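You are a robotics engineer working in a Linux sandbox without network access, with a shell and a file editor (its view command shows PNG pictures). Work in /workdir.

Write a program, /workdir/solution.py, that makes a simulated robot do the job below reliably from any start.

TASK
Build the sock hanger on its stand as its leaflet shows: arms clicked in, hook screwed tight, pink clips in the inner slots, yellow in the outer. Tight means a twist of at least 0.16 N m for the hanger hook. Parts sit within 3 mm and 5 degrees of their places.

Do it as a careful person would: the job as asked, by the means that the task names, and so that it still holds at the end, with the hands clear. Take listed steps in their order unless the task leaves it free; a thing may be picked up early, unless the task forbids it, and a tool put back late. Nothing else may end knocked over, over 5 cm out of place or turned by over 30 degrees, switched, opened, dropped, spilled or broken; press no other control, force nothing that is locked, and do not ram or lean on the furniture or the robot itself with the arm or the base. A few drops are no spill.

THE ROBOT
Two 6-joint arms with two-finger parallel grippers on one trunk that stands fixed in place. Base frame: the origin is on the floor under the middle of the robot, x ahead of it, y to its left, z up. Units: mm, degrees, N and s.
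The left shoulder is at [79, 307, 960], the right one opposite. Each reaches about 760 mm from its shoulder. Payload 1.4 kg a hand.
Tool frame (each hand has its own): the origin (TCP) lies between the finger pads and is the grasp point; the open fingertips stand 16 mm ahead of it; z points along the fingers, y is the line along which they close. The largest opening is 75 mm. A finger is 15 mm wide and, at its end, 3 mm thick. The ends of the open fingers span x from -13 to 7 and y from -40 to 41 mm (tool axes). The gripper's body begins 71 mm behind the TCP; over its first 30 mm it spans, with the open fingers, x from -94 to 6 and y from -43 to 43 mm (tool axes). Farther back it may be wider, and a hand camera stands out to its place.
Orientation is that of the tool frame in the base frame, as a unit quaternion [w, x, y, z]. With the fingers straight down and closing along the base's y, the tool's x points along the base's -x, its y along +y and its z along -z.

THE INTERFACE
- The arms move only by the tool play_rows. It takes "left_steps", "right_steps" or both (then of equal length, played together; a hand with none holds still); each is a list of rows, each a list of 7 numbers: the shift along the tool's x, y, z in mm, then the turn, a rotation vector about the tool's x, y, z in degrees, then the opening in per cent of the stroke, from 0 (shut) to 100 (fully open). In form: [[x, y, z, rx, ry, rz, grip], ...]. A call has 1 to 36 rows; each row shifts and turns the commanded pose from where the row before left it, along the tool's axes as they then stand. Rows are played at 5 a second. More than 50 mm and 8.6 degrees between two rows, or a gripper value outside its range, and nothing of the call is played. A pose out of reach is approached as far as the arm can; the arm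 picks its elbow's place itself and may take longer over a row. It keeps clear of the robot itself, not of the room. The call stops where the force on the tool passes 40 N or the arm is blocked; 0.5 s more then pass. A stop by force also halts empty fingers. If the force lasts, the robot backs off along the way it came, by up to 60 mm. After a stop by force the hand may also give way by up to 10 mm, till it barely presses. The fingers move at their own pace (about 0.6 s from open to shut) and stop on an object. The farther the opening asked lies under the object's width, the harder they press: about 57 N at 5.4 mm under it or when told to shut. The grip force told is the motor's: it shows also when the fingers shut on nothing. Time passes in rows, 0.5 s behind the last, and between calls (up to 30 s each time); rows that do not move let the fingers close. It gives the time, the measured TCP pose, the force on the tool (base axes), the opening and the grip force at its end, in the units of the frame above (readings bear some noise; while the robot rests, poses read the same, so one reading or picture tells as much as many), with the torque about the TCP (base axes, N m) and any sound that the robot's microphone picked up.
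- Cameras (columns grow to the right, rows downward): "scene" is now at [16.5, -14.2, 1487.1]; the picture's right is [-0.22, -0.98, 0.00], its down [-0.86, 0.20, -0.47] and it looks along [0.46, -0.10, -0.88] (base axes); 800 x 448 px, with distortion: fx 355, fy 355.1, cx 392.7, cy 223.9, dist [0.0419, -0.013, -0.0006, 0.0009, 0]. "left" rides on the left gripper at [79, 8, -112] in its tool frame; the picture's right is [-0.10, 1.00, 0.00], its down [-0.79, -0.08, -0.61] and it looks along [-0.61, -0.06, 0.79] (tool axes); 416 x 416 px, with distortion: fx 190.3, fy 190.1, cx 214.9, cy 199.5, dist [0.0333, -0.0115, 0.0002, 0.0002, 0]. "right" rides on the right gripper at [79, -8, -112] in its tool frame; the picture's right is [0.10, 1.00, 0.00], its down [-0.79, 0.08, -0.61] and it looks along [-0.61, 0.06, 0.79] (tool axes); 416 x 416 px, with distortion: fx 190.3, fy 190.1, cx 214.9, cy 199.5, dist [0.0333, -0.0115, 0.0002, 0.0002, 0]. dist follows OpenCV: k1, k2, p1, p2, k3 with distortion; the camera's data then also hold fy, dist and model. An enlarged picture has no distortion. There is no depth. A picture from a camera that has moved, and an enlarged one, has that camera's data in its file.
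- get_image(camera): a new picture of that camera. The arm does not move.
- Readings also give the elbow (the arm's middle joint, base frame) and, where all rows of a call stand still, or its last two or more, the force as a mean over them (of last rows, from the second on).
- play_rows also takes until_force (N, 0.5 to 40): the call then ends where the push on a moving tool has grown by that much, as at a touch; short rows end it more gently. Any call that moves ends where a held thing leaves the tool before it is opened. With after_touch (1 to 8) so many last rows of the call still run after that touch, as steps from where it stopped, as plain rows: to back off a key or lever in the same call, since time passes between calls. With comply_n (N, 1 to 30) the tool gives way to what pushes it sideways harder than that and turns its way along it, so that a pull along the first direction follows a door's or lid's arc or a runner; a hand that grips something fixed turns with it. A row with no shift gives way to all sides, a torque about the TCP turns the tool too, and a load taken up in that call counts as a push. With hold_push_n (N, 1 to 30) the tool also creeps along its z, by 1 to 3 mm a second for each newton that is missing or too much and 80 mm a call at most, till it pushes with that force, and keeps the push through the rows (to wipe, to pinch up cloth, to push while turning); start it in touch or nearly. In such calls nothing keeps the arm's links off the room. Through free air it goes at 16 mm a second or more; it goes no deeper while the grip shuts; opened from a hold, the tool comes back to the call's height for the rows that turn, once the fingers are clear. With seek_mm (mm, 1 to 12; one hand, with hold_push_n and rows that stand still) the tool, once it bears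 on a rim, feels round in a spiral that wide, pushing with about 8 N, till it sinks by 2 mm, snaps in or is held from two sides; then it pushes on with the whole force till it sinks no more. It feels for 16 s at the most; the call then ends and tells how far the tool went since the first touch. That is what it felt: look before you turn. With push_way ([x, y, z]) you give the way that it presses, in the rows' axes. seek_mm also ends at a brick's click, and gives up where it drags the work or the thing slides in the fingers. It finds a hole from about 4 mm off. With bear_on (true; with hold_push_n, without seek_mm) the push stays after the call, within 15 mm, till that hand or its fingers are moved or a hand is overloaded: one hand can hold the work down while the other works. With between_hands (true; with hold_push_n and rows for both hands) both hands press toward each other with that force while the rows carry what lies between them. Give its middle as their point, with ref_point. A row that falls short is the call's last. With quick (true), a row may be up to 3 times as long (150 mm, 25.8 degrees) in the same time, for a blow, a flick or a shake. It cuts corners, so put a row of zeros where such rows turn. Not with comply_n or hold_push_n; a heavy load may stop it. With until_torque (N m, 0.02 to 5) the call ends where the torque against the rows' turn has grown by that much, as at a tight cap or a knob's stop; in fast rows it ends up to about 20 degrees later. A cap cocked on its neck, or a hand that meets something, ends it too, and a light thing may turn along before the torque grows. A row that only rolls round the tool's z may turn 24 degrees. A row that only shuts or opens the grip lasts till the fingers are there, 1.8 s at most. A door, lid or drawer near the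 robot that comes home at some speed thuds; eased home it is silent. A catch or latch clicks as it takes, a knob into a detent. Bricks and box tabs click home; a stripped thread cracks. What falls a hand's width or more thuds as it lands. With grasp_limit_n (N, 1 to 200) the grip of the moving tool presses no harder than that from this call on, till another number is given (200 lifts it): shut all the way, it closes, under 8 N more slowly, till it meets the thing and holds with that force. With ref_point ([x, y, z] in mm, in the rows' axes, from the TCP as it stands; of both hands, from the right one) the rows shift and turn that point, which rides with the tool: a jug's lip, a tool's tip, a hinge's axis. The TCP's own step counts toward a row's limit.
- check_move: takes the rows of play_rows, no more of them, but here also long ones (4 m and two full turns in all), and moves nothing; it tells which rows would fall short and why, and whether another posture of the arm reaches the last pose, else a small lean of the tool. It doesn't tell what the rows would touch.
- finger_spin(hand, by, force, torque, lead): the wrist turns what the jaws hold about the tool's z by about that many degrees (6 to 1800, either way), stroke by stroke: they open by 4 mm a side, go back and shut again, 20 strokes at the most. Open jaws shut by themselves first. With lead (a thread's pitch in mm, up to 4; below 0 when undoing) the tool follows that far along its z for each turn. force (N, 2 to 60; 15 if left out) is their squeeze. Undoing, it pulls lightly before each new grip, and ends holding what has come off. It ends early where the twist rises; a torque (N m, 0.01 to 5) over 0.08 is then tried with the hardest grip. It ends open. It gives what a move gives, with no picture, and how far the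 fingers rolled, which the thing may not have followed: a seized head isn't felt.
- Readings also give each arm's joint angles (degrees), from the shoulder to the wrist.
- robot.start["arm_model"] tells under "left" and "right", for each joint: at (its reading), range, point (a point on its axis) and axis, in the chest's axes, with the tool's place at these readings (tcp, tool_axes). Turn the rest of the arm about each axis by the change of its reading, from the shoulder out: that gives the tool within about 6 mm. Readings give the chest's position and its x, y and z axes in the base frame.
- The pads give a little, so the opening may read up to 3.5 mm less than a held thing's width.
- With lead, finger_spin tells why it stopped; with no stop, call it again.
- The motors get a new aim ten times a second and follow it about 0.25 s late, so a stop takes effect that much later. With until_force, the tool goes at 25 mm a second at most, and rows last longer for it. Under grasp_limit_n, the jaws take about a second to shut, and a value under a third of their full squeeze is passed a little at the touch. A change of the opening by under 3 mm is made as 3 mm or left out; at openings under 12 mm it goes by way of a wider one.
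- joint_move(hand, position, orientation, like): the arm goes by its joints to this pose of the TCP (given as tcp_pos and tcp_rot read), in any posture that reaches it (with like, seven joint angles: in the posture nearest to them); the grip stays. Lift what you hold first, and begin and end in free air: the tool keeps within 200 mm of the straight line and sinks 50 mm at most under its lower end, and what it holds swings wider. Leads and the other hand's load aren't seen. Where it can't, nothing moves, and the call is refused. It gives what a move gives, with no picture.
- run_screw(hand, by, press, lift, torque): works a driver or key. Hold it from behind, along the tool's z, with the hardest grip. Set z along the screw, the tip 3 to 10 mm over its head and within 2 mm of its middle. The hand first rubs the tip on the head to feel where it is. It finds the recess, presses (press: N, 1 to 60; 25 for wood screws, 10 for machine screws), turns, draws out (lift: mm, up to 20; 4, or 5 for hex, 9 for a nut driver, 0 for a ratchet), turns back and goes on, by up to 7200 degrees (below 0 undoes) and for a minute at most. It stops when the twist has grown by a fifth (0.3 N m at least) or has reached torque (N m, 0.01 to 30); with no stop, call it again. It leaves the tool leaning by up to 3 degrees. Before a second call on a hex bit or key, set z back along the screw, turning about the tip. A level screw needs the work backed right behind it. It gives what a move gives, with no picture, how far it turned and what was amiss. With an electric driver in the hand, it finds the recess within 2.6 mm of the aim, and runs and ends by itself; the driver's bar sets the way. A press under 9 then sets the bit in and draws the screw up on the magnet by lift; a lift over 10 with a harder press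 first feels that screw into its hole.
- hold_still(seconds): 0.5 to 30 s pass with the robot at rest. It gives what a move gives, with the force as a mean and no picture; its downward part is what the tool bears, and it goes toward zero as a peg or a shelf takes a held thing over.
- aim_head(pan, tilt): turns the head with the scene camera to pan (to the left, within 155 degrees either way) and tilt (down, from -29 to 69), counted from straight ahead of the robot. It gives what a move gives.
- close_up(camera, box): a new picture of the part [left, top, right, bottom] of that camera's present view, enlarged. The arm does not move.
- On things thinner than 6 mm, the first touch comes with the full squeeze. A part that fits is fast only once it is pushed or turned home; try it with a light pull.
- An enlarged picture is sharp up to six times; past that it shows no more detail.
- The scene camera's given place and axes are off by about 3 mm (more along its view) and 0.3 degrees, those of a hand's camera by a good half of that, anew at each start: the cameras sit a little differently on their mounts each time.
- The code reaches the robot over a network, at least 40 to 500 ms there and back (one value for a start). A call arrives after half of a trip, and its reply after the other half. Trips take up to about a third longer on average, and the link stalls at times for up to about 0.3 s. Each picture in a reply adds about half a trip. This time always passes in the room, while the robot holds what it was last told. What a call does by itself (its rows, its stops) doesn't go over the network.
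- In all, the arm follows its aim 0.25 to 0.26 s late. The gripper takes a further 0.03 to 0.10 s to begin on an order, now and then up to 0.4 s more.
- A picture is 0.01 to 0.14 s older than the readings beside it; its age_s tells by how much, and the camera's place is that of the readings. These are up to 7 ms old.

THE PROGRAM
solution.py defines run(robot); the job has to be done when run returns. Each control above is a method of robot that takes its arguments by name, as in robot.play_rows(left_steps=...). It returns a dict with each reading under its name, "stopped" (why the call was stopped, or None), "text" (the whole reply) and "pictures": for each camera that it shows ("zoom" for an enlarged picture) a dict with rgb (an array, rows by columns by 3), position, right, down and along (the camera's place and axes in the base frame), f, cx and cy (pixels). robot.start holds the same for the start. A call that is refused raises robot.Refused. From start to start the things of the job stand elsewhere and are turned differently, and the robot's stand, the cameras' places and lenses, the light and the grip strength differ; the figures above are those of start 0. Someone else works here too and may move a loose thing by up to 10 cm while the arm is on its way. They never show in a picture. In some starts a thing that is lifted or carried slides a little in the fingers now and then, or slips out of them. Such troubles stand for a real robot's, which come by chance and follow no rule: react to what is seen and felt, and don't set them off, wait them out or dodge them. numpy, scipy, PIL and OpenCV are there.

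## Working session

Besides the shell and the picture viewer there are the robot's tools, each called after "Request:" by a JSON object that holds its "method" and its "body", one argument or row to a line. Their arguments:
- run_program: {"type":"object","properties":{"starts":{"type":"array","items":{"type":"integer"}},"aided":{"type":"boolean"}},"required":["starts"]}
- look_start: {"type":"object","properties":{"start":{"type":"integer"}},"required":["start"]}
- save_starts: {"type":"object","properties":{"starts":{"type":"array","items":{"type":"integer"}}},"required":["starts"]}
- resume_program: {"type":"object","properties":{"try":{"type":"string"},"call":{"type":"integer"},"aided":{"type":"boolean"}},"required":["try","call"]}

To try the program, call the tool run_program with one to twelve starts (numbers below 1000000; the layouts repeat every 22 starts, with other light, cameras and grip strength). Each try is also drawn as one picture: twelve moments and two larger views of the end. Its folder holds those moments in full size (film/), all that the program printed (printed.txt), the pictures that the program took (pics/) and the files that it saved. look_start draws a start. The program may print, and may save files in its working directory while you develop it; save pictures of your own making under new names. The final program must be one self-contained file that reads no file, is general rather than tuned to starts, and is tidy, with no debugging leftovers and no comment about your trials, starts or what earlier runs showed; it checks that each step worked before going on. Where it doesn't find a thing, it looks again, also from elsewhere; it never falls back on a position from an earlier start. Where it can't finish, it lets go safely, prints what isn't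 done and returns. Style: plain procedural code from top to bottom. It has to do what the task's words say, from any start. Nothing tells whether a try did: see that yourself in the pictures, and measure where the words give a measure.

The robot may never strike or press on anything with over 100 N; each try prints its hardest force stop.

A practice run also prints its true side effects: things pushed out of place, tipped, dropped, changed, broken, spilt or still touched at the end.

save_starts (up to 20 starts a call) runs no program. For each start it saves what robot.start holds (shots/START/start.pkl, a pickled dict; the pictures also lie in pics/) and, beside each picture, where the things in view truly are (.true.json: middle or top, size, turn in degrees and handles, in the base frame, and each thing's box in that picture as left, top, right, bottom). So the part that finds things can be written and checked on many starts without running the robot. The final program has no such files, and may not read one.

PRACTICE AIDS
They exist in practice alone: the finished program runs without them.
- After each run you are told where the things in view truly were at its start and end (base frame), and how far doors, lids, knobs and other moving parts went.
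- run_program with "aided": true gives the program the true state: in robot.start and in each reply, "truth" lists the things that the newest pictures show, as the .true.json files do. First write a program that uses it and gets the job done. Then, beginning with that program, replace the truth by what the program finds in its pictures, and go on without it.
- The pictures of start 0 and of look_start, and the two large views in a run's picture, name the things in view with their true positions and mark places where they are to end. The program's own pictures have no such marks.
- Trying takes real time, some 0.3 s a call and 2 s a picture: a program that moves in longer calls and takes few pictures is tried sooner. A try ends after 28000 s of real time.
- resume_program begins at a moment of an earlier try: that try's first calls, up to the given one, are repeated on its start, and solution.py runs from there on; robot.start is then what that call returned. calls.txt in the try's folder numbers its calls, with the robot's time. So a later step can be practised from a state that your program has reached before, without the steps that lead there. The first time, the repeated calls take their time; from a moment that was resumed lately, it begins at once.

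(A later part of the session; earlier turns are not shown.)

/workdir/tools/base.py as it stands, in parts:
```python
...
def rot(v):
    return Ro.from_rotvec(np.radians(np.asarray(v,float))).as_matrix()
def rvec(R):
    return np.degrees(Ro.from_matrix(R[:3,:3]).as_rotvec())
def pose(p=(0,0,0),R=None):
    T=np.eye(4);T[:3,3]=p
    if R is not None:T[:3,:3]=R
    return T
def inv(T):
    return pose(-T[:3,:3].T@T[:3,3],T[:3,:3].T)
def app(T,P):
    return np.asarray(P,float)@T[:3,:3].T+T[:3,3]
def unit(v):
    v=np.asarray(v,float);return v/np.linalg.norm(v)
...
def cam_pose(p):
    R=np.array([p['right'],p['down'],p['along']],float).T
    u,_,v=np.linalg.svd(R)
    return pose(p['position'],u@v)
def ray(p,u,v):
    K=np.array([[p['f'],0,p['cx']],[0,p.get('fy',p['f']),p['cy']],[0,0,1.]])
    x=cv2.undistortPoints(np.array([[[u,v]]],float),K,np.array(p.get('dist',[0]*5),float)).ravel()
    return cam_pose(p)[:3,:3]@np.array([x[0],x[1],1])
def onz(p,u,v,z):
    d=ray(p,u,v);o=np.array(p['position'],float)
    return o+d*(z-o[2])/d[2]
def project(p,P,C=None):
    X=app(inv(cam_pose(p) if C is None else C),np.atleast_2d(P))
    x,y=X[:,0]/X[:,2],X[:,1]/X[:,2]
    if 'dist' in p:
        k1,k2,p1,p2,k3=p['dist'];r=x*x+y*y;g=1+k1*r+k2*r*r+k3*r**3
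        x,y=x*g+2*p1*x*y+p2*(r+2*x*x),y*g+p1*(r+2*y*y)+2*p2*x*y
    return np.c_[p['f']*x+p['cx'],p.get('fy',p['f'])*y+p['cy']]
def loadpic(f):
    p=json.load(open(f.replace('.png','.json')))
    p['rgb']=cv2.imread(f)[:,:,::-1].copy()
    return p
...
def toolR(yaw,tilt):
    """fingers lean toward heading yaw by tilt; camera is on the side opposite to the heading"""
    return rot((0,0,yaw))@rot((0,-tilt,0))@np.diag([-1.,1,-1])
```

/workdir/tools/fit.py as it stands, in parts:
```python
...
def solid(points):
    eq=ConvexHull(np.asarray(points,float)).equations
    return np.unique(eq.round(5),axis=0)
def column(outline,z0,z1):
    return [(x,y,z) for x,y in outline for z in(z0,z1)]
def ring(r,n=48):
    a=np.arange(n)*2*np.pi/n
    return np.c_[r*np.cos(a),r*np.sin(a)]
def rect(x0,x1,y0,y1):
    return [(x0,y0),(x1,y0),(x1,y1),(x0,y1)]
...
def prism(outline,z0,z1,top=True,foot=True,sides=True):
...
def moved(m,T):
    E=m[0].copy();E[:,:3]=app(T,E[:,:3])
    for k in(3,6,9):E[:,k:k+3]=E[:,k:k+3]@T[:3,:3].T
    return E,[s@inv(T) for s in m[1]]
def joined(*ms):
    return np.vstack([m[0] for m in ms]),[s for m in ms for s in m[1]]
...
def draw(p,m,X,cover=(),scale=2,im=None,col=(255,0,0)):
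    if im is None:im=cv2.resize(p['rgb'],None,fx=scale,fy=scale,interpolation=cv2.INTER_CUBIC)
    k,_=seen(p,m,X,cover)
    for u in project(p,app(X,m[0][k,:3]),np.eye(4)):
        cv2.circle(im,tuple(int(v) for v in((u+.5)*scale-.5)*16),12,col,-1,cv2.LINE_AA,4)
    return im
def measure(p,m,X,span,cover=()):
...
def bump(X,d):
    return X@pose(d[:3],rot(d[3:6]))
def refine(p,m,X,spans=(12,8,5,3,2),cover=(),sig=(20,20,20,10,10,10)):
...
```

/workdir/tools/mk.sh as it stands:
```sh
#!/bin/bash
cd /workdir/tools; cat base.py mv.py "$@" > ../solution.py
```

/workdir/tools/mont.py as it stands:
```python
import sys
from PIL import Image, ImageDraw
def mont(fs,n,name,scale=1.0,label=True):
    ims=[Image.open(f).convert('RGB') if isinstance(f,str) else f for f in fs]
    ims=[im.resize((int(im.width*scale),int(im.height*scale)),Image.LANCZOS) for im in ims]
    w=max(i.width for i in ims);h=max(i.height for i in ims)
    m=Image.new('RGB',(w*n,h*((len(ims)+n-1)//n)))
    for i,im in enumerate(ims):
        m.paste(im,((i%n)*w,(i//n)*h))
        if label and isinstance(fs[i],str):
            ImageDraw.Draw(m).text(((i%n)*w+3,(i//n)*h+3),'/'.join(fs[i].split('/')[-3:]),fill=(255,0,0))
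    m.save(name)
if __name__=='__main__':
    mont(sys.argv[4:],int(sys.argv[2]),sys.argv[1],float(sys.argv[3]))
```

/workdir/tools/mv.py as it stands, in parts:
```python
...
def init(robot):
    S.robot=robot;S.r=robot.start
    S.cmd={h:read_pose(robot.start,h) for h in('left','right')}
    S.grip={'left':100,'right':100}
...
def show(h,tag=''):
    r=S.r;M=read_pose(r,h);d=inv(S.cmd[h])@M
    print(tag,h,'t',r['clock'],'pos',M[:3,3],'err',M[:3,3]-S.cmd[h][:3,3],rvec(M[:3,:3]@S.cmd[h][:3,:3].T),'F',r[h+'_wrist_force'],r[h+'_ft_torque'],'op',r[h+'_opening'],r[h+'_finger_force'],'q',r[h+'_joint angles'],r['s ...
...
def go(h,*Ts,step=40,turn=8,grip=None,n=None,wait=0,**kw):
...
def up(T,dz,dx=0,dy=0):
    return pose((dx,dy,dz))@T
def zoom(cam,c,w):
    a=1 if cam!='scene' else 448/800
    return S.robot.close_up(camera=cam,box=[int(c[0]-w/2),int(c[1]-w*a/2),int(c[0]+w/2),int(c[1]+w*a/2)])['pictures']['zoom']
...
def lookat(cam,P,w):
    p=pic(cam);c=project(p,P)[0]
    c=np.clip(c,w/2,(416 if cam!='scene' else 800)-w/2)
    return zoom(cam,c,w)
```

Request:
{"method": "run_program", "body": {
  "starts": [0]
}}

```text
start 0: the program ran to its end; ended at 67 s after 76 calls; force stops 1, the hardest at 40 N; side effects: sh pink0 is still touched; picture: runs/008_start0/film.png
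truly, at the start (base frame, mm): hanger arm middle [307.0, 125.0, 738.0], turned -85.0 degrees; pink hanger clip middle [352.0, -205.0, 769.0], turned -112.0 degrees; yellow hanger clip middle [336.0, -246.0, 769.0], turned -112.0 degrees; hanger arm middle [355.0, 129.0, 738.0], turned -85.0 degrees; pink hanger clip middle [377.0, -262.0, 769.0], turned -112.0 degrees; yellow hanger clip middle [393.0, -221.0, 769.0], turned -112.0 degrees; hanger arm middle [402.0, 134.0, 738.0], turned -85.0 degrees; pink hanger clip middle [434.0, -237.0, 769.0], turned -112.0 degrees; yellow hanger clip middle [418.0, -278.0, 769.0], turned -112.0 degrees; hanger arm middle [450.0, 138.0, 738.0], turned -85.0 degrees; pink hanger clip middle [459.0, -294.0, 769.0], turned -112.0 degrees; yellow hanger clip middle [475.0, -253.0, 769.0], turned -112.0 degrees; hanger arm middle [498.0, 143.0, 738.0], turned -85.0 degrees; pink hanger clip middle [516.0, -270.0, 769.0], turned -112.0 degrees; yellow hanger clip middle [500.0, -311.0, 769.0], turned -112.0 degrees; hanger arm middle [546.0, 147.0, 738.0], turned -85.0 degrees
truly, at the end (base frame, mm): hanger arm middle [307.0, 125.0, 738.0], turned -85.0 degrees; pink hanger clip middle [349.0, -303.0, 910.0], turned -89.0 degrees; yellow hanger clip middle [336.0, -245.0, 769.0], turned -112.0 degrees; hanger arm middle [355.0, 129.0, 738.0], turned -85.0 degrees; pink hanger clip middle [377.0, -261.0, 769.0], turned -112.0 degrees; yellow hanger clip middle [393.0, -220.0, 769.0], turned -112.0 degrees; hanger arm middle [402.0, 134.0, 738.0], turned -85.0 degrees; pink hanger clip middle [434.0, -237.0, 769.0], turned -112.0 degrees; yellow hanger clip middle [418.0, -278.0, 769.0], turned -112.0 degrees; hanger arm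 middle [450.0, 138.0, 738.0], turned -85.0 degrees; pink hanger clip middle [459.0, -294.0, 769.0], turned -112.0 degrees; yellow hanger clip middle [475.0, -253.0, 769.0], turned -112.0 degrees; hanger arm middle [498.0, 143.0, 738.0], turned -85.0 degrees; pink hanger clip middle [516.0, -269.0, 769.0], turned -112.0 degrees; yellow hanger clip middle [500.0, -310.0, 769.0], turned -112.0 degrees; hanger arm middle [546.0, 147.0, 738.0], turned -85.0 degrees
[0.  0.2 1.4] [-0.36 -0.05  0.32] F [-0.4, -0.3, 1.8] [-0.04, -0.02, 0.03] op 33.6 0.0 q [13.5, 21.1, 0.0, 108.4, 50.6, 90.4, 35.2]  []
 right t 35.2 pos [ 352.4 -205.7  816.3] err [ 0.4 -0.7  1.3] [-0.13 -0.09  0.1 ] F [0.8, 0.4, 1.5] [-0.07, -0.03, 0.01] op 33.6 0.0 q [13.3, 25.4, 0.0, 112.6, 42.0, 90.2, 35.2]  []
 right t 37.1 pos [ 352.  -206.1  816.4] err [ 0.  -1.1  1.4] [-0.47 -0.03  0.1 ] F [-0.1, -0.8, 0.8] [0.03, -0.02, 0.03] op 11.6 56.8 q [13.3, 25.4, 0.0, 112.6, 42.1, 90.4, 35.2]  []
 right t 39.0 pos [ 352.4 -206.5  913.6] err [ 0.4 -1.5 -1.4] [-0.47 -0.03  0.1 ] F [0.1, -0.3, -2.2] [-0.02, -0.04, 0.0] op 11.6 56.9 q [13.2, 16.9, 0.0, 100.3, 62.8, 90.4, 35.1]  []
 right t 41.2 pos [420.7 -38.8 901.6] err [0.7 1.2 1.6] [ 0.33 -0.52 -0.42] F [-0.1, 0.6, 1.2] [-0.04, 0.0, -0.03] op 11.6 57.1 q [34.5, 54.4, 0.0, 42.8, 82.2, 90.0, 14.9]  []
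 left t 45.8 pos [387.5  -9.  896. ] err [-3.54  2.04 -2.68] [-0.08  0.35 -0.2 ] F [-3.0, 2.8, 0.8] [-0.02, 0.05, 0.01] op 75.2 0.1 q [42.6, 12.0, 0.0, 127.6, -14.3, 87.8, -1.2]  []
 left t 49.6 pos [381.7  -4.9 889.2] err [-9.34  6.14 -9.48] [1.31 2.11 0.4 ] F [-11.6, 4.6, 1.4] [-0.5, -1.66, 0.8] op 74.4 0.1 q [42.9, 12.0, 0.0, 127.6, -12.1, 88.2, -0.7]  []
 left t 53.0 pos [365.3  -8.3 883.7] err [-25.74   2.74 -14.98] [ 2.01  5.02 -2.7 ] F [-3.9, 0.9, 1.1] [0.15, -0.38, 0.17] op 74.8 0.0 q [43.7, 11.7, 0.0, 127.7, -9.4, 85.5, -0.8]  ['stops so far: 1, the hardest at 40 N']
[22.33 71.29 35.71 43.   90.17  0.29]
 left t 59.0 pos [588.5  71.3 770.5] err [-30.23   0.55 -29.82] [ 1.68  4.37 -2.07] F [-3.8, 2.6, -2.5] [-0.04, 0.03, -0.06] op 75.2 0.1 q [23.3, 68.6, 0.0, 46.6, 39.5, 89.5, -0.7]  ['stops so far: 1, the hardest at 40 N']
[ 16.8   67.3   49.01  32.25  63.89 -35.73]
 left t 61.3 pos [608.2  73.2 772.3] err [-13.37  -4.93 -16.02] [ 0.89  0.2  -2.13] F [-0.3, 0.3, 5.3] [0.08, -0.16, -0.02] op 75.2 0.1 q [17.7, 66.3, 0.0, 54.4, 29.1, 64.0, -37.3]  ['stops so far: 1, the hardest at 40 N']
[ 27.16  64.78  54.38  27.07 112.85  30.14]
 left t 64.5 pos [588.9  63.7 764.1] err [-26.44  -1.07 -24.22] [ 1.4   4.02 -2.03] F [-1.9, 2.2, 1.7] [-0.03, 0.05, -0.06] op 75.2 0.1 q [28.2, 63.8, 0.0, 60.4, 26.0, 111.8, 29.6]  ['stops so far: 1, the hardest at 40 N']
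[22.38 51.76 86.53 -8.29 90.29  0.24]
 left t 66.8 pos [581.5  76.6 767.3] err [-25.19   0.99 -24.98] [ 1.67  4.13 -1.42] F [-3.7, 1.3, 2.7] [-0.02, -0.02, 0.04] op 75.2 0.0 q [23.1, 52.0, 0.0, 89.9, -7.5, 89.8, -0.1]  ['stops so far: 1, the hardest at 40 N']
```

```bash
cd /workdir; cut -c1-170 runs/008_start0/printed.txt | head -17; cd runs/008_start0/pics; ls *zoom.png | wc -l; python3 /workdir/tools/mont.py /tmp/a.png 4 .75 $(ls *zoom.png | sed -n '2,3p;7p;9,11p;14p;16p');  python3 /workdir/tools/mont.py /tmp/b.png 4 1 $(ls *zoom.png | sed -n '17,22p;26,31p')
```

```text
[24.47 58.97 52.34 48.69 89.82 -0.49]
 right t 4.2 pos [546.9 -74.6 852.7] err [-1.9   2.76  0.63] [ 0.12 -0.13 -0.25] F [-4.1, -1.7, 1.0] [0.04, -0.03, -0.06] op 40.8 0.1 q [24.8, 57.6, 0.0, 48.0, 54.2, 89.9
 right t 6.0 pos [547.5 -76.9 823.8] err [-1.3   0.46  1.73] [-0.01 -0.05 -0.26] F [-7.0, -2.4, 0.6] [0.02, 0.02, 0.01] op 40.8 0.1 q [24.6, 58.6, 0.0, 52.7, 48.8, 89.9, 
 right t 7.9 pos [547.7 -77.6 824.6] err [-1.1  -0.24  2.53] [ 0.07  0.09 -0.24] F [0.2, 0.7, 3.4] [-0.11, 0.0, -0.01] op 22.4 56.8 q [24.5, 58.4, 0.0, 52.8, 48.8, 89.9, 
5 right t 9.6 pos [548.2 -78.  824.5] err [-0.92 -0.03  2.43] [-0.29  0.16 -0.63] F [-8.2, -3.6, 1.4] [-0.05, -0.1, -0.02] op 22.4 57.3 q [24.3, 59.1, 0.0, 51.5, 49.8, 88
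10 right t 11.2 pos [548.3 -78.6 824.2] err [-1.19 -0.04  2.13] [-0.35  0.28 -1.39] F [-8.1, -2.5, 2.0] [-0.09, -0.08, -0.21] op 22.4 57.0 q [24.2, 59.3, 0.0, 51.0, 50.3,
15 right t 12.9 pos [548.8 -79.5 824.5] err [-1.11 -0.39  2.43] [-0.15  0.13 -2.48] F [2.4, 2.9, 3.8] [-0.21, -0.04, -0.41] op 22.4 56.6 q [23.9, 59.2, 0.0, 51.2, 50.3, 8
20 right t 14.6 pos [549.1 -79.9 824.6] err [-1.28 -0.28  2.53] [-0.13  0.11 -3.39] F [0.0, 1.8, 2.5] [-0.14, -0.04, -0.54] op 22.4 57.0 q [23.7, 59.5, 0.0, 50.6, 50.9, 8
10 right t 16.6 pos [548.6 -79.  824.4] err [-0.89 -0.44  2.33] [-0.23  0.33  0.58] F [-8.0, -2.9, 1.5] [-0.15, -0.13, -0.04] op 22.4 57.0 q [24.0, 59.4, 0.0, 51.0, 50.4,
0 right t 18.7 pos [547.7 -77.8 824.8] err [-1.1  -0.44  2.73] [0.05 0.39 0.85] F [-0.9, -0.1, 3.5] [-0.03, -0.04, 0.09] op 22.4 56.8 q [24.4, 58.9, 0.0, 51.8, 49.6, 89.4
3 right t 19.9 pos [547.7 -77.1 826. ] err [-1.1   0.26  0.93] [0.   0.28 0.58] F [-3.7, -2.6, -0.8] [0.0, -0.06, 0.08] op 22.4 57.1 q [24.5, 58.9, 0.0, 51.5, 49.9, 89.4,
6 right t 21.1 pos [547.7 -77.2 827.5] err [-1.1   0.16 -0.57] [0.02 0.29 0.47] F [-5.2, -2.3, -1.4] [0.03, -0.05, 0.05] op 22.4 57.1 q [24.5, 58.9, 0.0, 51.1, 50.3, 89.4
9 right t 22.3 pos [548.3 -77.9 830. ] err [-0.5  -0.54 -1.07] [0.02 0.4  0.37] F [-3.0, -1.3, -1.3] [0.01, -0.05, 0.03] op 22.4 56.8 q [24.4, 59.0, 0.0, 50.5, 50.9, 89.4
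4 right t 24.7 pos [546.8 -75.  824.4] err [-2.   -1.64  2.33] [-0.29  0.57  0.56] F [-7.8, -4.9, 3.4] [-0.04, -0.11, 0.06] op 22.4 56.8 q [24.8, 59.4, 0.0, 50.9, 50.3, 8
8 right t 25.9 pos [546.4 -74.1 824.8] err [-2.4  -4.74  2.73] [-0.91  0.68  0.56] F [-9.1, -5.4, 2.5] [0.05, -0.14, 0.11] op 22.4 57.4 q [25.1, 60.1, 0.0, 49.5, 51.4, 90
12 right t 27.1 pos [546.  -73.1 824.3] err [-2.8  -7.74  2.23] [-1.51  0.66  0.57] F [-8.5, -7.0, 3.4] [0.17, -0.15, 0.1] op 22.4 57.5 q [25.4, 60.5, 0.0, 48.7, 52.0, 90
 right t 33.5 pos [ 352.  -204.8  856.4] err [0.  0.2 1.4] [-0.36 -0.05  0.32] F [-0.4, -0.3, 1.8] [-0.04, -0.02, 0.03] op 33.6 0.0 q [13.5, 21.1, 0.0, 108.4, 50.6, 90.4,
29
```

View /tmp/a.png

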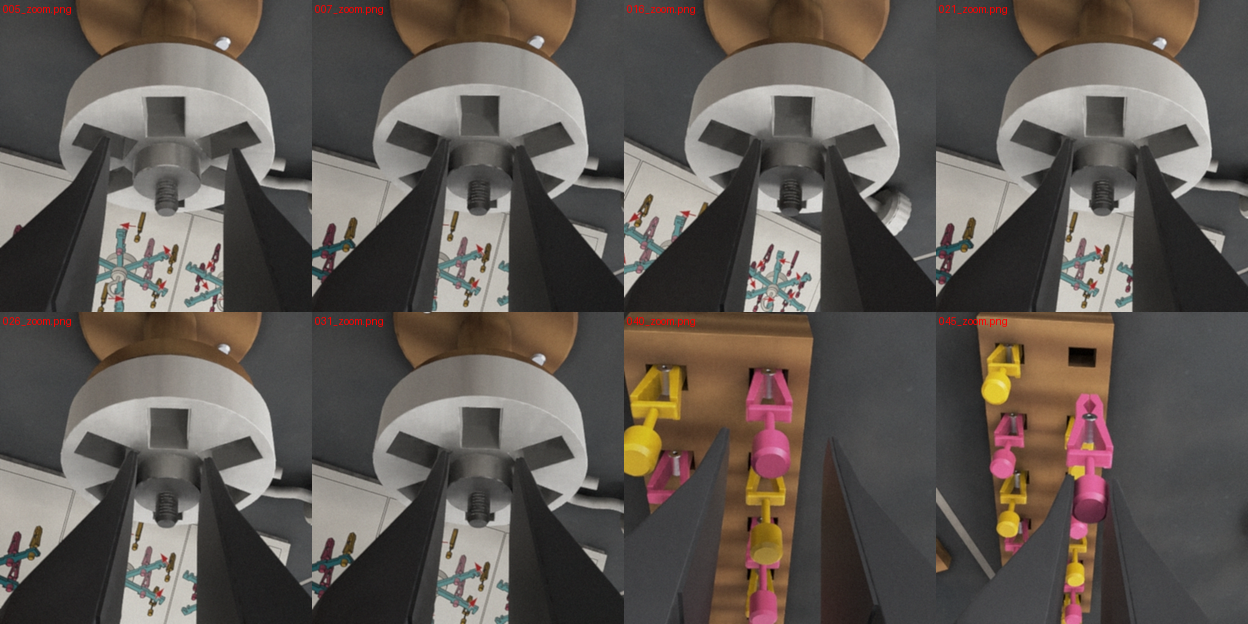

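View /tmp/b.png

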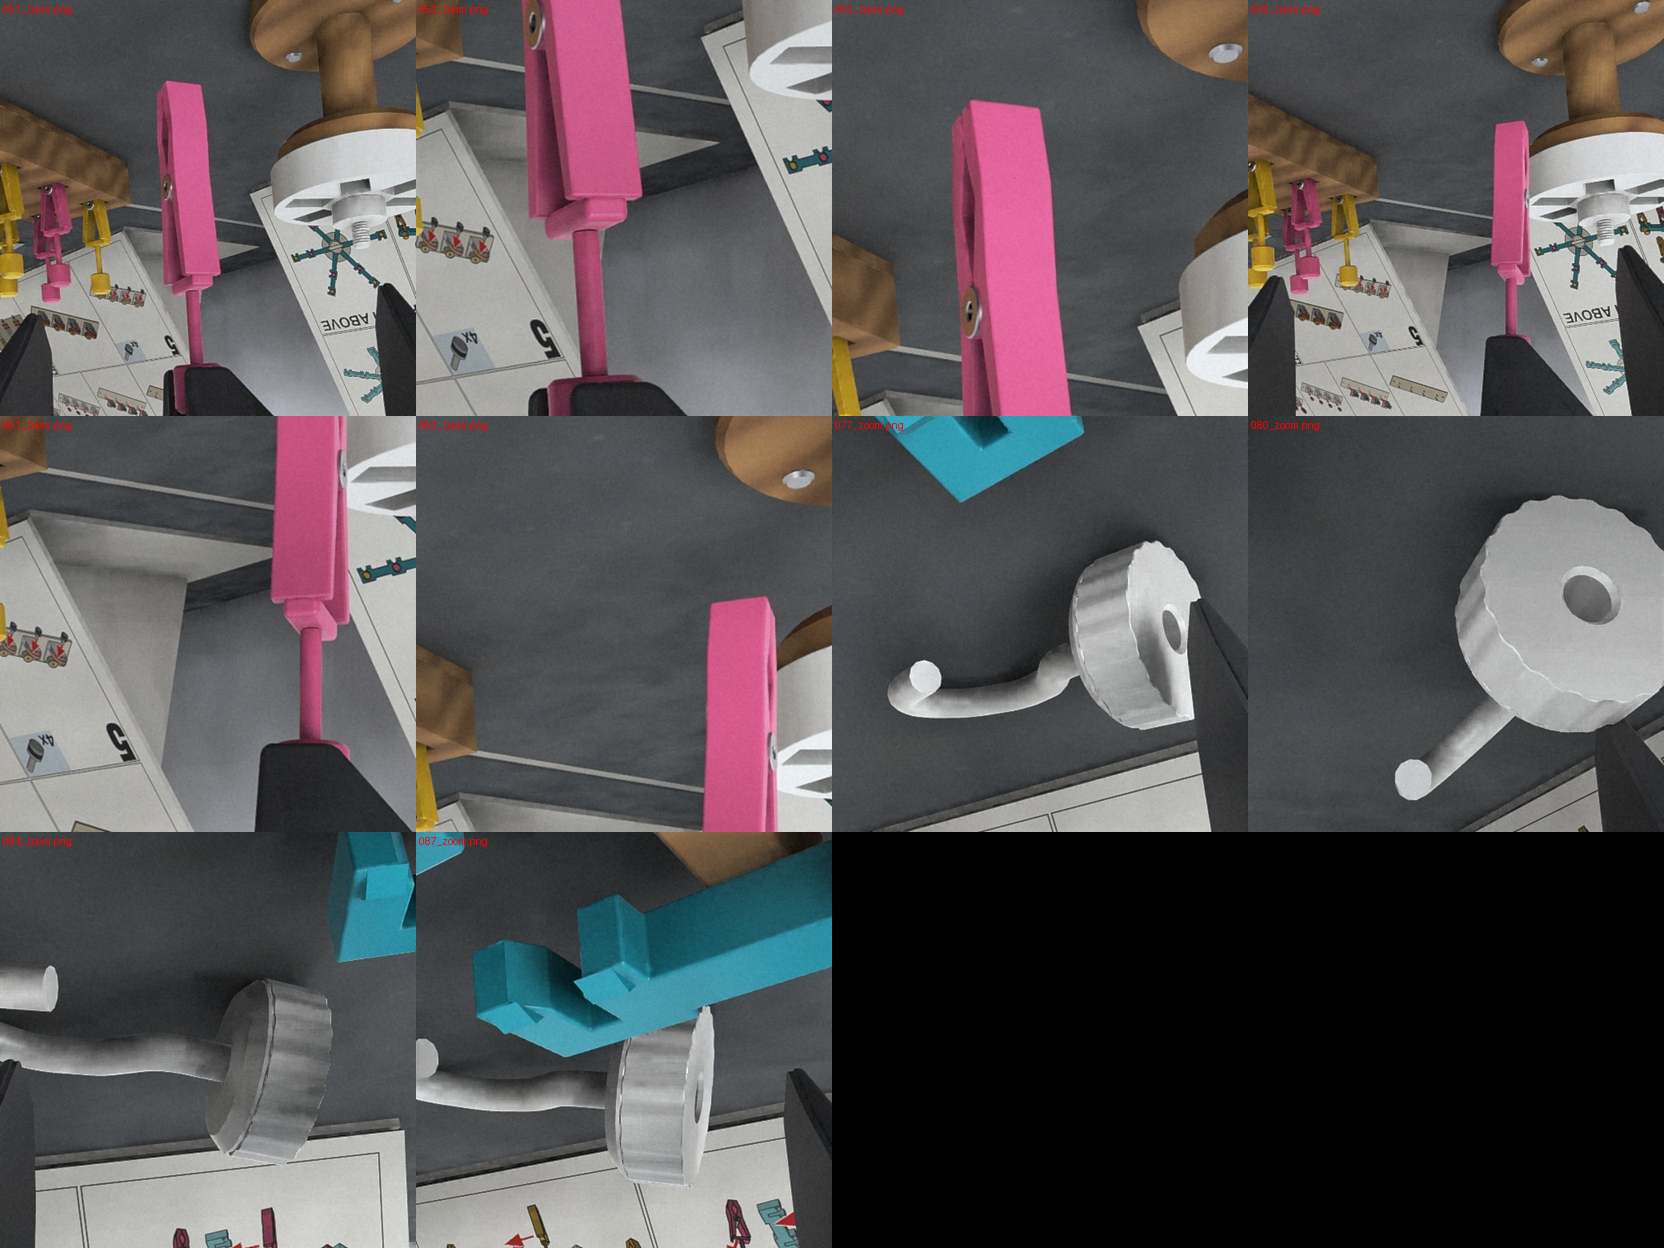

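```bash
cd /workdir; cat > tools/e4.py <<'EOF'
def run(robot):
    init(robot)
    h='right'
    hub=np.array([556,-74,806.])
    T=pose(hub+[0,0,3],toolR(25,20))@pose((3,0,-15))
    go(h,up(T,60,-80,-30),up(T,30),grip=55,wait=2)
    go(h,T,step=8,wait=2)
    go(h,T,grip=0,wait=4);show(h);zoom(h,(208,150),200)
    A=pose(hub)
    for a in (5,10,15,20,25,30,15,0,-5,-10,-15,-20,0):
        go(h,A@pose(R=rot((0,0,a)))@inv(A)@T,turn=2,wait=2);show(h,a);zoom(h,(208,150),200)
    for dz in (6,12,20,30,45):
        go(h,up(T,dz),wait=2,step=5);show(h,dz);zoom(h,(208,110),200)
    go(h,up(T,60,-10,-90),wait=2);show(h)
    robot.close_up(camera='scene',box=[335,135,400,200])
    U=pose((520,-50,850),toolR(-38,35));go('left',up(U,50,-50,100),U,wait=2);lookat('left',hub+(0,0,-20),100)
EOF
tools/mk.sh e4.py
```

```text
(no output)
```

Request:
{"method": "run_program", "body": {
  "starts": [0]
}}

```text
start 0: the program ran to its end; ended at 47 s after 45 calls; force stops 0; side effects: sh hub is still touched; picture: runs/009_start0/film.png
truly, at the start (base frame, mm): hanger arm middle [307.0, 125.0, 738.0], turned -85.0 degrees; pink hanger clip middle [352.0, -205.0, 769.0], turned -112.0 degrees; yellow hanger clip middle [336.0, -246.0, 769.0], turned -112.0 degrees; hanger arm middle [355.0, 129.0, 738.0], turned -85.0 degrees; pink hanger clip middle [377.0, -262.0, 769.0], turned -112.0 degrees; yellow hanger clip middle [393.0, -221.0, 769.0], turned -112.0 degrees; hanger arm middle [402.0, 134.0, 738.0], turned -85.0 degrees; pink hanger clip middle [434.0, -237.0, 769.0], turned -112.0 degrees; yellow hanger clip middle [418.0, -278.0, 769.0], turned -112.0 degrees; hanger arm middle [450.0, 138.0, 738.0], turned -85.0 degrees; pink hanger clip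 middle [459.0, -294.0, 769.0], turned -112.0 degrees; yellow hanger clip middle [475.0, -253.0, 769.0], turned -112.0 degrees; hanger arm middle [498.0, 143.0, 738.0], turned -85.0 degrees; pink hanger clip middle [516.0, -270.0, 769.0], turned -112.0 degrees; yellow hanger clip middle [500.0, -311.0, 769.0], turned -112.0 degrees; hanger arm middle [546.0, 147.0, 738.0], turned -85.0 degrees
truly, at the end (base frame, mm): hanger arm middle [307.0, 125.0, 738.0], turned -85.0 degrees; pink hanger clip middle [352.0, -205.0, 769.0], turned -112.0 degrees; yellow hanger clip middle [336.0, -246.0, 769.0], turned -112.0 degrees; hanger arm middle [355.0, 129.0, 738.0], turned -85.0 degrees; pink hanger clip middle [377.0, -262.0, 769.0], turned -112.0 degrees; yellow hanger clip middle [393.0, -221.0, 769.0], turned -112.0 degrees; hanger arm middle [402.0, 134.0, 738.0], turned -85.0 degrees; pink hanger clip middle [434.0, -237.0, 769.0], turned -112.0 degrees; yellow hanger clip middle [418.0, -278.0, 769.0], turned -112.0 degrees; hanger arm middle [450.0, 138.0, 738.0], turned -85.0 degrees; pink hanger clip middle [459.0, -294.0, 769.0], turned -112.0 degrees; yellow hanger clip middle [475.0, -253.0, 769.0], turned -112.0 degrees; hanger arm middle [498.0, 143.0, 738.0], turned -85.0 degrees; pink hanger clip middle [516.0, -270.0, 769.0], turned -112.0 degrees; yellow hanger clip middle [500.0, -311.0, 769.0], turned -112.0 degrees; hanger arm middle [546.0, 147.0, 738.0], turned -85.0 degrees
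2.5, 2.1] [-0.01, -0.17, -0.56] op 22.4 57.4 q [23.2, 61.2, 0.0, 47.1, 54.6, 80.4, -27.0]  []
15 right t 20.3 pos [547.4 -79.1 824.2] err [-2.51  0.01  2.13] [-0.04  0.34  0.66] F [-4.7, -2.2, 2.5] [0.01, -0.12, 0.06] op 22.4 56.6 q [23.9, 59.2, 0.0, 51.3, 50.6, 84.2, -15.9]  []
0 right t 23.0 pos [546.3 -78.3 824.5] err [-2.5  -0.94  2.43] [-0.19  0.32  1.63] F [-2.1, -1.2, 2.9] [-0.05, -0.11, 0.22] op 22.4 57.1 q [24.5, 58.5, 0.0, 52.7, 49.3, 89.3, -2.1]  []
-5 right t 24.7 pos [545.5 -77.5 824.3] err [-3.03 -0.78  2.23] [-0.35  0.34  2.2 ] F [-7.9, -4.0, 2.2] [0.0, -0.11, 0.36] op 22.0 56.7 q [24.8, 58.5, 0.0, 52.7, 49.3, 91.1, 2.3]  []
-10 right t 26.3 pos [544.8 -76.3 824.5] err [-3.52 -0.24  2.43] [-0.8   0.3   3.21] F [-8.1, -4.9, 2.1] [0.05, -0.21, 0.53] op 22.0 56.9 q [25.2, 58.7, 0.0, 52.2, 49.8, 92.9, 6.4]  []
-15 right t 28.0 pos [544.8 -76.5 824.6] err [-3.37 -1.12  2.53] [-0.78  0.44  4.1 ] F [5.5, 0.7, 5.0] [-0.04, -0.14, 0.67] op 22.0 57.1 q [25.3, 59.0, 0.0, 51.6, 50.5, 94.3, 10.4]  []
-20 right t 29.9 pos [544.6 -75.5 824.8] err [-3.48 -0.81  2.73] [-1.02  0.54  4.61] F [2.7, 0.7, 5.3] [0.01, -0.09, 0.81] op 22.0 56.9 q [25.5, 59.6, 0.0, 50.3, 51.7, 96.1, 14.7]  []
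0 right t 33.0 pos [545.8 -78.3 824.7] err [-3.   -0.94  2.63] [-0.28  0.47 -0.04] F [2.7, 2.4, 4.4] [-0.07, -0.13, -0.01] op 22.0 56.8 q [24.6, 58.4, 0.0, 52.8, 49.3, 90.0, -0.4]  []
6 right t 34.6 pos [546.1 -78.2 825.6] err [-2.7  -0.84 -2.47] [-0.28  0.36  0.06] F [-8.2, -3.2, -3.6] [-0.05, -0.06, -0.02] op 22.0 57.4 q [24.5, 58.5, 0.0, 52.4, 49.6, 89.9, -0.5]  []
12 right t 36.0 pos [546.4 -78.4 828.7] err [-2.4  -1.04 -5.37] [-0.23  0.48  0.31] F [-6.2, -2.5, -7.0] [-0.06, -0.04, 0.03] op 22.0 57.0 q [24.5, 58.5, 0.0, 51.7, 50.4, 89.8, -0.8]  []
20 right t 37.5 pos [546.2 -77.6 834.6] err [-2.6  -0.24 -7.47] [-0.28  0.59  0.42] F [-2.3, -0.8, -7.6] [0.0, -0.03, 0.03] op 22.0 56.9 q [24.5, 58.5, 0.0, 50.2, 51.9, 89.8, -0.8]  []
30 right t 39.2 pos [548.2 -77.7 849.7] err [-0.6  -0.34 -2.37] [-0.02  0.05  0.34] F [0.3, 0.3, -2.9] [0.03, -0.03, 0.02] op 22.0 57.5 q [24.5, 57.8, 0.0, 48.2, 53.9, 89.8, -0.8]  []
45 right t 40.8 pos [548.2 -77.7 865.6] err [-0.6  -0.34 -1.47] [-0.02  0.05  0.34] F [1.9, -0.1, -0.9] [-0.01, 0.01, 0.02] op 22.0 56.6 q [24.5, 57.7, 0.0, 44.8, 57.4, 89.7, -0.8]  []
 right t 42.5 pos [ 537.2 -169.4  880.9] err [-1.6  -2.04 -1.17] [-0.2   0.26 -0.27] F [10.1, 2.4, 0.7] [-0.06, 0.06, -0.05] op 22.0 56.9 q [15.1, 44.5, 0.0, 65.3, 50.8, 86.9, -9.2]  []
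```

```bash
cd /workdir; cut -c1-140 runs/009_start0/printed.txt | head -7; cd runs/009_start0/pics; ls *zoom.png | wc -l; python3 -c "
import glob
from PIL import Image
import sys;sys.path.insert(0,'/workdir/tools')
from mont import mont
f=sorted(glob.glob('*zoom.png'))
ims=[Image.open(f[i]) for i in (0,2,6,12,17,18,19,20)]
ims[6]=ims[6].crop((192,0,608,416))
mont(ims,4,'/tmp/a.png',.9)"
```

```text
 right t 7.7 pos [547.8 -77.8 824.9] err [-1.   -0.44  2.83] [ 0.03 -0.15 -0.38] F [2.2, 1.7, 3.8] [-0.09, 0.06, -0.02] op 22.4 57.1 q [24.5
5 right t 9.4 pos [548.3 -78.1 824.8] err [-0.82 -0.13  2.73] [-0.26  0.05 -0.64] F [-9.1, -2.1, 1.6] [-0.12, -0.05, -0.08] op 22.4 57.4 q [
10 right t 11.0 pos [548.6 -78.5 824.7] err [-0.89  0.06  2.63] [-0.37  0.03 -1.53] F [-8.5, -2.2, 0.0] [-0.2, -0.09, -0.24] op 22.4 57.4 q 
15 right t 12.7 pos [548.9 -79.1 824.4] err [-1.01  0.01  2.33] [-0.05  0.16 -2.46] F [-3.0, -0.5, 2.6] [-0.2, -0.08, -0.4] op 22.4 57.6 q [
20 right t 14.4 pos [549.2 -80.  824.9] err [-1.18 -0.38  2.83] [-0.1   0.23 -3.11] F [-7.9, -2.0, 0.9] [-0.18, -0.01, -0.52] op 22.4 57.3 q
25 right t 16.0 pos [549.5 -80.5 824.8] err [-1.39 -0.41  2.73] [-0.15  0.12 -3.38] F [-8.4, -2.9, 1.6] [-0.1, -0.05, -0.59] op 22.4 56.6 q 
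30 right t 17.7 pos [549.7 -81.5 824.8] err [-1.74 -0.99  2.73] [-0.06  0.65 -3.19] F [-8.9, -2.5, 2.1] [-0.01, -0.17, -0.56] op 22.4 57.4 q
21
```

View /tmp/a.png

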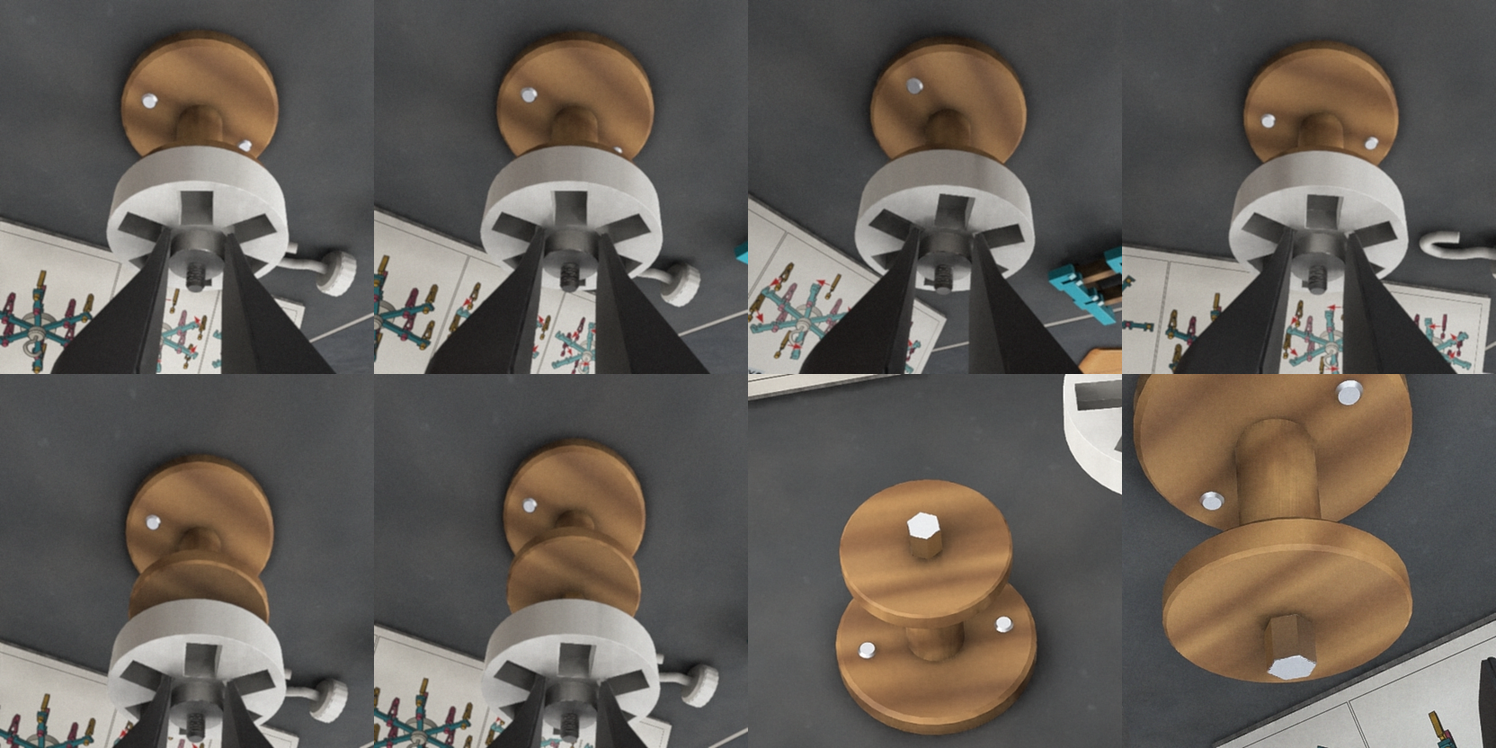

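```bash
cd /workdir/tools; cat > t3.py <<'EOF'
exec(open('t2.py').read().split("if __name__")[0])
from PIL import Image
from mont import mont
import glob
def cyl(r,z0,z1,n=64,**k):
    return np.array(prism(ring(r,n),z0,z1,**k)),[solid(column(ring(r,24),z0,z1))]
def standm(Rb=42,zb=-77,hb=8,Rf=34,hf=8,rs=31,a=0):
    return joined(cyl(Rb,zb-hb,zb,top=False),cyl(Rf,-18-hf,-18,top=False),cyl(12,zb,-18-hf,top=False,foot=False),*[moved(cyl(3.2,zb,zb+2.5,n=16,foot=False,sides=False),pose((0,s*rs,0))) for s in(1,-1)])
fs=sorted(glob.glob('../runs/009_start0/pics/*zoom.png'))
p=loadpic(fs[19])
for u in [(311,276),(448,250)]:print(onz(p,*u,730.5))
print(onz(p,369+0,178,787), onz(p,369+0,170,801))
H=pose((557.0,-69.3,805.1),rot((0,0,-2)))
m=standm()
X=inv(cam_pose(p))@H
im=draw(p,m,X)
p2=loadpic(fs[20]);X2=inv(cam_pose(p2))@H
X2[:3,3]+=inv(cam_pose(p2))[:3,:3]@(unit(ray(p2,187,290))-unit(app(H,[0,0,-18])-p2['position']))*np.linalg.norm(X2[:3,3])
X2,sc,n=refine(p2,m,X2,spans=(20,14,10,8,5,3,2));print(cam_pose(p2)@X2)
mont([Image.fromarray(im).crop((400,60,1232,892)),Image.fromarray(draw(p2,m,X2))],2,'/tmp/a.png',.9)
EOF
python3 t3.py
```

```text
[568.34 -37.74 730.5 ]
[568.73 -90.3  730.5 ]
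[564.51 -63.41 787.  ] [556.99 -63.07 801.  ]
[[  1.     0.09  -0.04 553.05]
 [ -0.08   1.     0.06 -80.71]
 [  0.04  -0.05   1.   821.29]
 [  0.     0.     0.     1.  ]]
```

View /tmp/a.png

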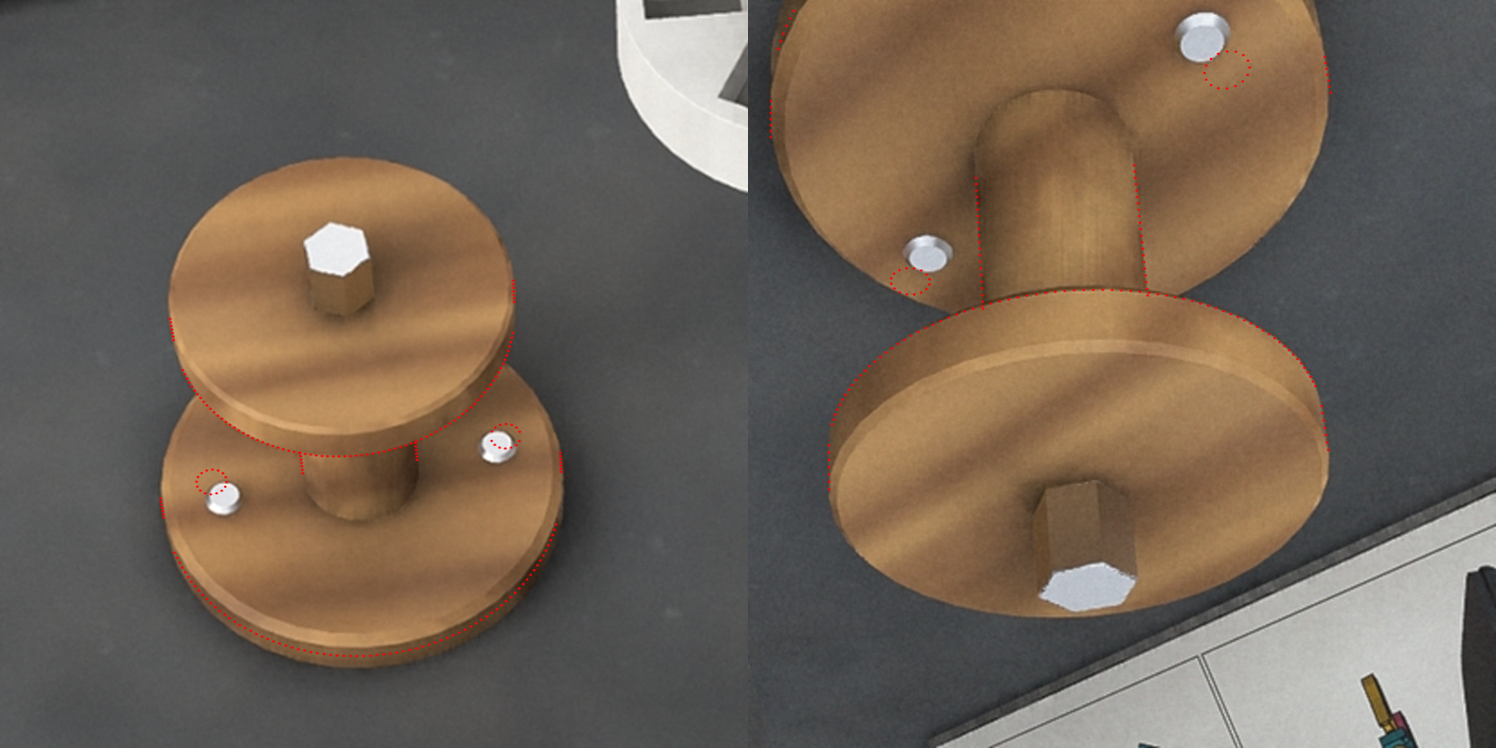

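```bash
cd /workdir/tools; cat > ba.py <<'EOF'
exec(open('/workdir/tools/base.py').read());exec(open('/workdir/tools/fit.py').read())
from PIL import Image
from mont import mont
import glob
_ns=[];_mode=[None,0]
def edge(a,b,n1,n2,smooth=False,gap=1.2):
    a,b=np.array(a,float),np.array(b,float);L=np.linalg.norm(b-a);n=max(1,round(L/gap))
    if _mode[0]=='rec':_ns.append(n)
    if _mode[0]=='play':n=_ns[_mode[1]];_mode[1]+=1
    return [[*(a+(b-a)*(i+.5)/n),*((b-a)/L),*n1,*n2,smooth] for i in range(n)]
def cyl(r,z0,z1,n=64,**k):
    return np.array(prism(ring(r,n),z0,z1,**k)),[solid(column(ring(r,24),z0,z1))]
def bundle(fn,par,free,ps,Xs,spans=(6,4,3,2,2),covers=None,sig=None):
    Xs=list(Xs);par=dict(par);covers=covers or [()]*len(ps)
    for span in spans:
        _ns.clear();_mode[0]='rec';m=fn(**par);J=[]
        for k in free:
            _mode[:]=['play',0];J.append((fn(**{**par,k:par[k]+.01})[0][:,:3]-m[0][:,:3])/.01)
        _mode[0]=None;J=np.array(J)
        ms=[measure(p,m,X,span,c) for p,X,c in zip(ps,Xs,covers)];nf=len(free)
        def f(d):
            P=m[0][:,:3]+np.tensordot(d[:nf],J,1);o=[d[:nf]/3]
            for i,(p,X,(k,u,n,w)) in enumerate(zip(ps,Xs,ms)):
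                e=d[nf+6*i:nf+6*i+6]
                o+=[w*((project(p,app(bump(X,e),P[k]),np.eye(4))-u)*n).sum(1),e/(sig[i] if sig else 10)]
            return np.concatenate(o)
        o=least_squares(f,np.zeros(nf+6*len(ps)),loss='cauchy',f_scale=max(.4,span/5),max_nfev=12)
        for k,v in zip(free,o.x):par[k]+=v
        Xs=[bump(X,o.x[nf+6*i:nf+6*i+6]) for i,X in enumerate(Xs)]
    print({k:round(float(v),2) for k,v in par.items()},'median res',np.median(abs(o.fun)).round(3))
    return par,Xs
def aimed(p,W,P,uv):
    """model at world pose W, shifted so that its point P shows at uv"""
    X=inv(cam_pose(p))@W;c=app(X,P);d=cam_pose(p)[:3,:3].T@ray(p,*uv)
    X[:3,3]+=unit(d)*np.linalg.norm(c)-c
    return X
def pnp(p,P,uv,X):
    o=least_squares(lambda d:np.r_[(project(p,app(bump(X,d),P),np.eye(4))-np.array(uv)).ravel(),d/10],np.zeros(6))
    return bump(X,o.x)
def hubm(R=38,H=18,r0=15,r1=33.5,w=6.3,rb=12,hb=10,rs=4,hs=22):
    m=[cyl(R,-H,0,96),cyl(rb,0,hb,48,foot=False),cyl(rs,hb,hs,24,foot=False,sides=False)]
    pk=np.array(prism(rect(r0,r1,-w,w),-1,0,foot=False,sides=False));pk[:,9:12]=(0,0,1)
    return joined(*m,*[moved((pk,[]),pose(R=rot((0,0,60*k)))) for k in range(6)])
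def standm(Rb=42.5,zb=-82,zt=-90,Rf=34,hf=8,rs=28,rp=12,rh=3.2):
    return joined(cyl(Rb,zt,zb,top=False),cyl(Rf,-18-hf,-18,top=False),cyl(rp,zb,-18-hf,top=False,foot=False),*[moved(cyl(rh,zb,zb+2,n=16,foot=False,sides=False),pose((0,s*rs,0))) for s in(1,-1)])
import inspect
def defaults(fn):return {k:v.default for k,v in inspect.signature(fn).parameters.items()}
EOF
cat > t3.py <<'EOF'
from ba import *
fs=sorted(glob.glob('../runs/009_start0/pics/*zoom.png'))
H=pose((557.0,-69.3,805.1),rot((0,0,30.2)))
both=lambda a=-30,**k:joined(hubm(**{x:k[x] for x in defaults(hubm)}),moved(standm(**{x:k[x] for x in defaults(standm)}),pose(R=rot((0,0,a)))))
ps=[loadpic(f) for f in ['../runs/004_start0/pics/006_zoom.png','../runs/006_start0/pics/080_zoom.png','../runs/006_start0/pics/084_zoom.png',fs[0],'../runs/004_start0/pics/009_zoom.png']]
par={**defaults(hubm),**defaults(standm),'a':-30}
Xs=[]
for p,c in zip(ps,[None,(213,121),(199,155),(220,254),None]):
    X=aimed(p,H,(0,0,0),c) if c else inv(cam_pose(p))@H
    X,sc,n=refine(p,hubm(),X,spans=(14,14,10,8,5,3,2));Xs.append(X)
par,Xs=bundle(both,par,[k for k in par if k!='R'],ps,Xs,spans=(8,6,4,3,2,2))
for p,X in zip(ps,Xs):W=cam_pose(p)@X;print(W[:3,3],rvec(W))
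ms=standm(**{x:par[x] for x in defaults(standm)});mh=hubm(**{x:par[x] for x in defaults(hubm)})
Xh=Xs[3];Xt=Xh@pose(R=rot((0,0,par['a'])));W=cam_pose(ps[3])@Xt
ims=[]
for f,a in zip(fs,(0,5,10,15,20,25,30,15,0,-5,-10,-15,-20,0)):
    p=loadpic(f);Xt=inv(cam_pose(p))@W
    Xh,s1,_=refine(p,mh,Xh,spans=(6,4,3,2))
    Xt[:3,:3]=(Xh[:3,:3]@rot((0,0,rvec(inv(Xh)@Xt)[2])));Xt[:3,3]=Xh[:3,3]
    Xt,s2,_=refine(p,ms,Xt,spans=(8,6,4,3,2));W2=cam_pose(p)@Xt
    print(a,'hub on stand',rvec(inv(Xt)@Xh),(inv(Xt)@Xh)[:3,3],'stand read',rvec(W2),W2[:3,3],round(s1,2),round(s2,2))
    ims.append(Image.fromarray(draw(p,ms,Xt,im=draw(p,mh,Xh))))
mont([ims[i] for i in(0,6,12)],3,'/tmp/a.png',.6)
EOF
python3 t3.py
```

```text
{'R': 38.0, 'H': 17.68, 'r0': 15.82, 'r1': 33.35, 'w': 6.34, 'rb': 11.65, 'hb': 10.01, 'rs': 29.03, 'hs': 20.72, 'Rb': 41.97, 'zb': -80.34, 'zt': -89.37, 'Rf': 31.83, 'hf': 8.54, 'rp': 11.97, 'rh': 3.05, 'a': -30.04} median res 0.083
[555.93 -69.14 806.48] [-0.22 -0.02 30.19]
[555.19 -74.82 807.55] [-2.06  1.81 31.52]
[555.79 -72.46 803.  ] [-2.38  1.71 31.3 ]
[554.44 -75.49 802.72] [  5.44 -13.26  33.63]
[555.64 -68.92 806.98] [-0.2  -0.06 30.23]
0 hub on stand [ 0.28  3.2  39.27] [  9.74   6.82 -38.44] stand read [  9.09 -14.6   -8.16] [534.08 -85.83 835.88] 0.2 0.31
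5 hub on stand [ 0.24  5.57 41.08] [ 10.88   8.47 -46.68] stand read [  9.15 -14.65  -4.5 ] [531.77 -89.26 842.18] 0.22 0.42
10 hub on stand [-1.4   4.54 43.03] [ 10.17   8.8  -45.14] stand read [ 10.   -13.75  -3.22] [533.75 -90.31 841.02] 0.21 0.44
15 hub on stand [-1.98  4.97 48.24] [  8.93   9.79 -45.11] stand read [ 11.34 -13.26  -5.23] [534.82 -91.71 840.56] 0.22 0.44
20 hub on stand [-2.49  5.59 51.63] [  8.14  10.56 -47.68] stand read [ 13.57 -13.19  -5.58] [535.37 -94.66 842.73] 0.23 0.45
25 hub on stand [-0.18  6.66 51.9 ] [  7.39   9.78 -42.82] stand read [ 13.79 -12.41  -2.28] [538.76 -93.8  838.73] 0.23 0.38
30 hub on stand [-2.31  5.83 49.69] [  7.78  10.52 -45.33] stand read [ 14.64 -10.71   1.93] [540.49 -96.57 840.96] 0.2 0.46
15 hub on stand [-3.46  7.   44.  ] [  8.33   9.14 -46.75] stand read [ 15.06 -13.41  -5.75] [534.7  -93.03 841.19] 0.22 0.42
0 hub on stand [-0.92  4.1  29.46] [ 10.74   7.8  -44.33] stand read [  8.41 -15.03  -5.01] [531.59 -87.57 840.71] 0.22 0.44
-5 hub on stand [-0.57  4.22 29.11] [ 11.43   7.87 -45.  ] stand read [  6.6  -15.09  -7.45] [530.22 -85.06 840.93] 0.24 0.41
-10 hub on stand [-2.12 -6.15 14.92] [-11.25  -2.76  16.12] stand read [ 4.32 -4.1   3.03] [566.28 -69.78 785.68] 0.23 0.23
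-15 hub on stand [ 0.81 -0.47 21.83] [  9.89   4.52 -31.68] stand read [ 1.47 -9.93 -8.96] [538.48 -78.64 829.34] 0.22 0.53
-20 hub on stand [ 2.83  0.11 12.15] [  7.87  -0.8  -19.09] stand read [ -2.27 -10.33  -4.4 ] [543.27 -72.85 817.14] 0.23 0.43
0 hub on stand [ 0.1  -0.36 29.  ] [  8.13   5.99 -29.58] stand read [ 3.91 -8.62 -6.4 ] [541.68 -81.75 827.62] 0.24 0.54
```

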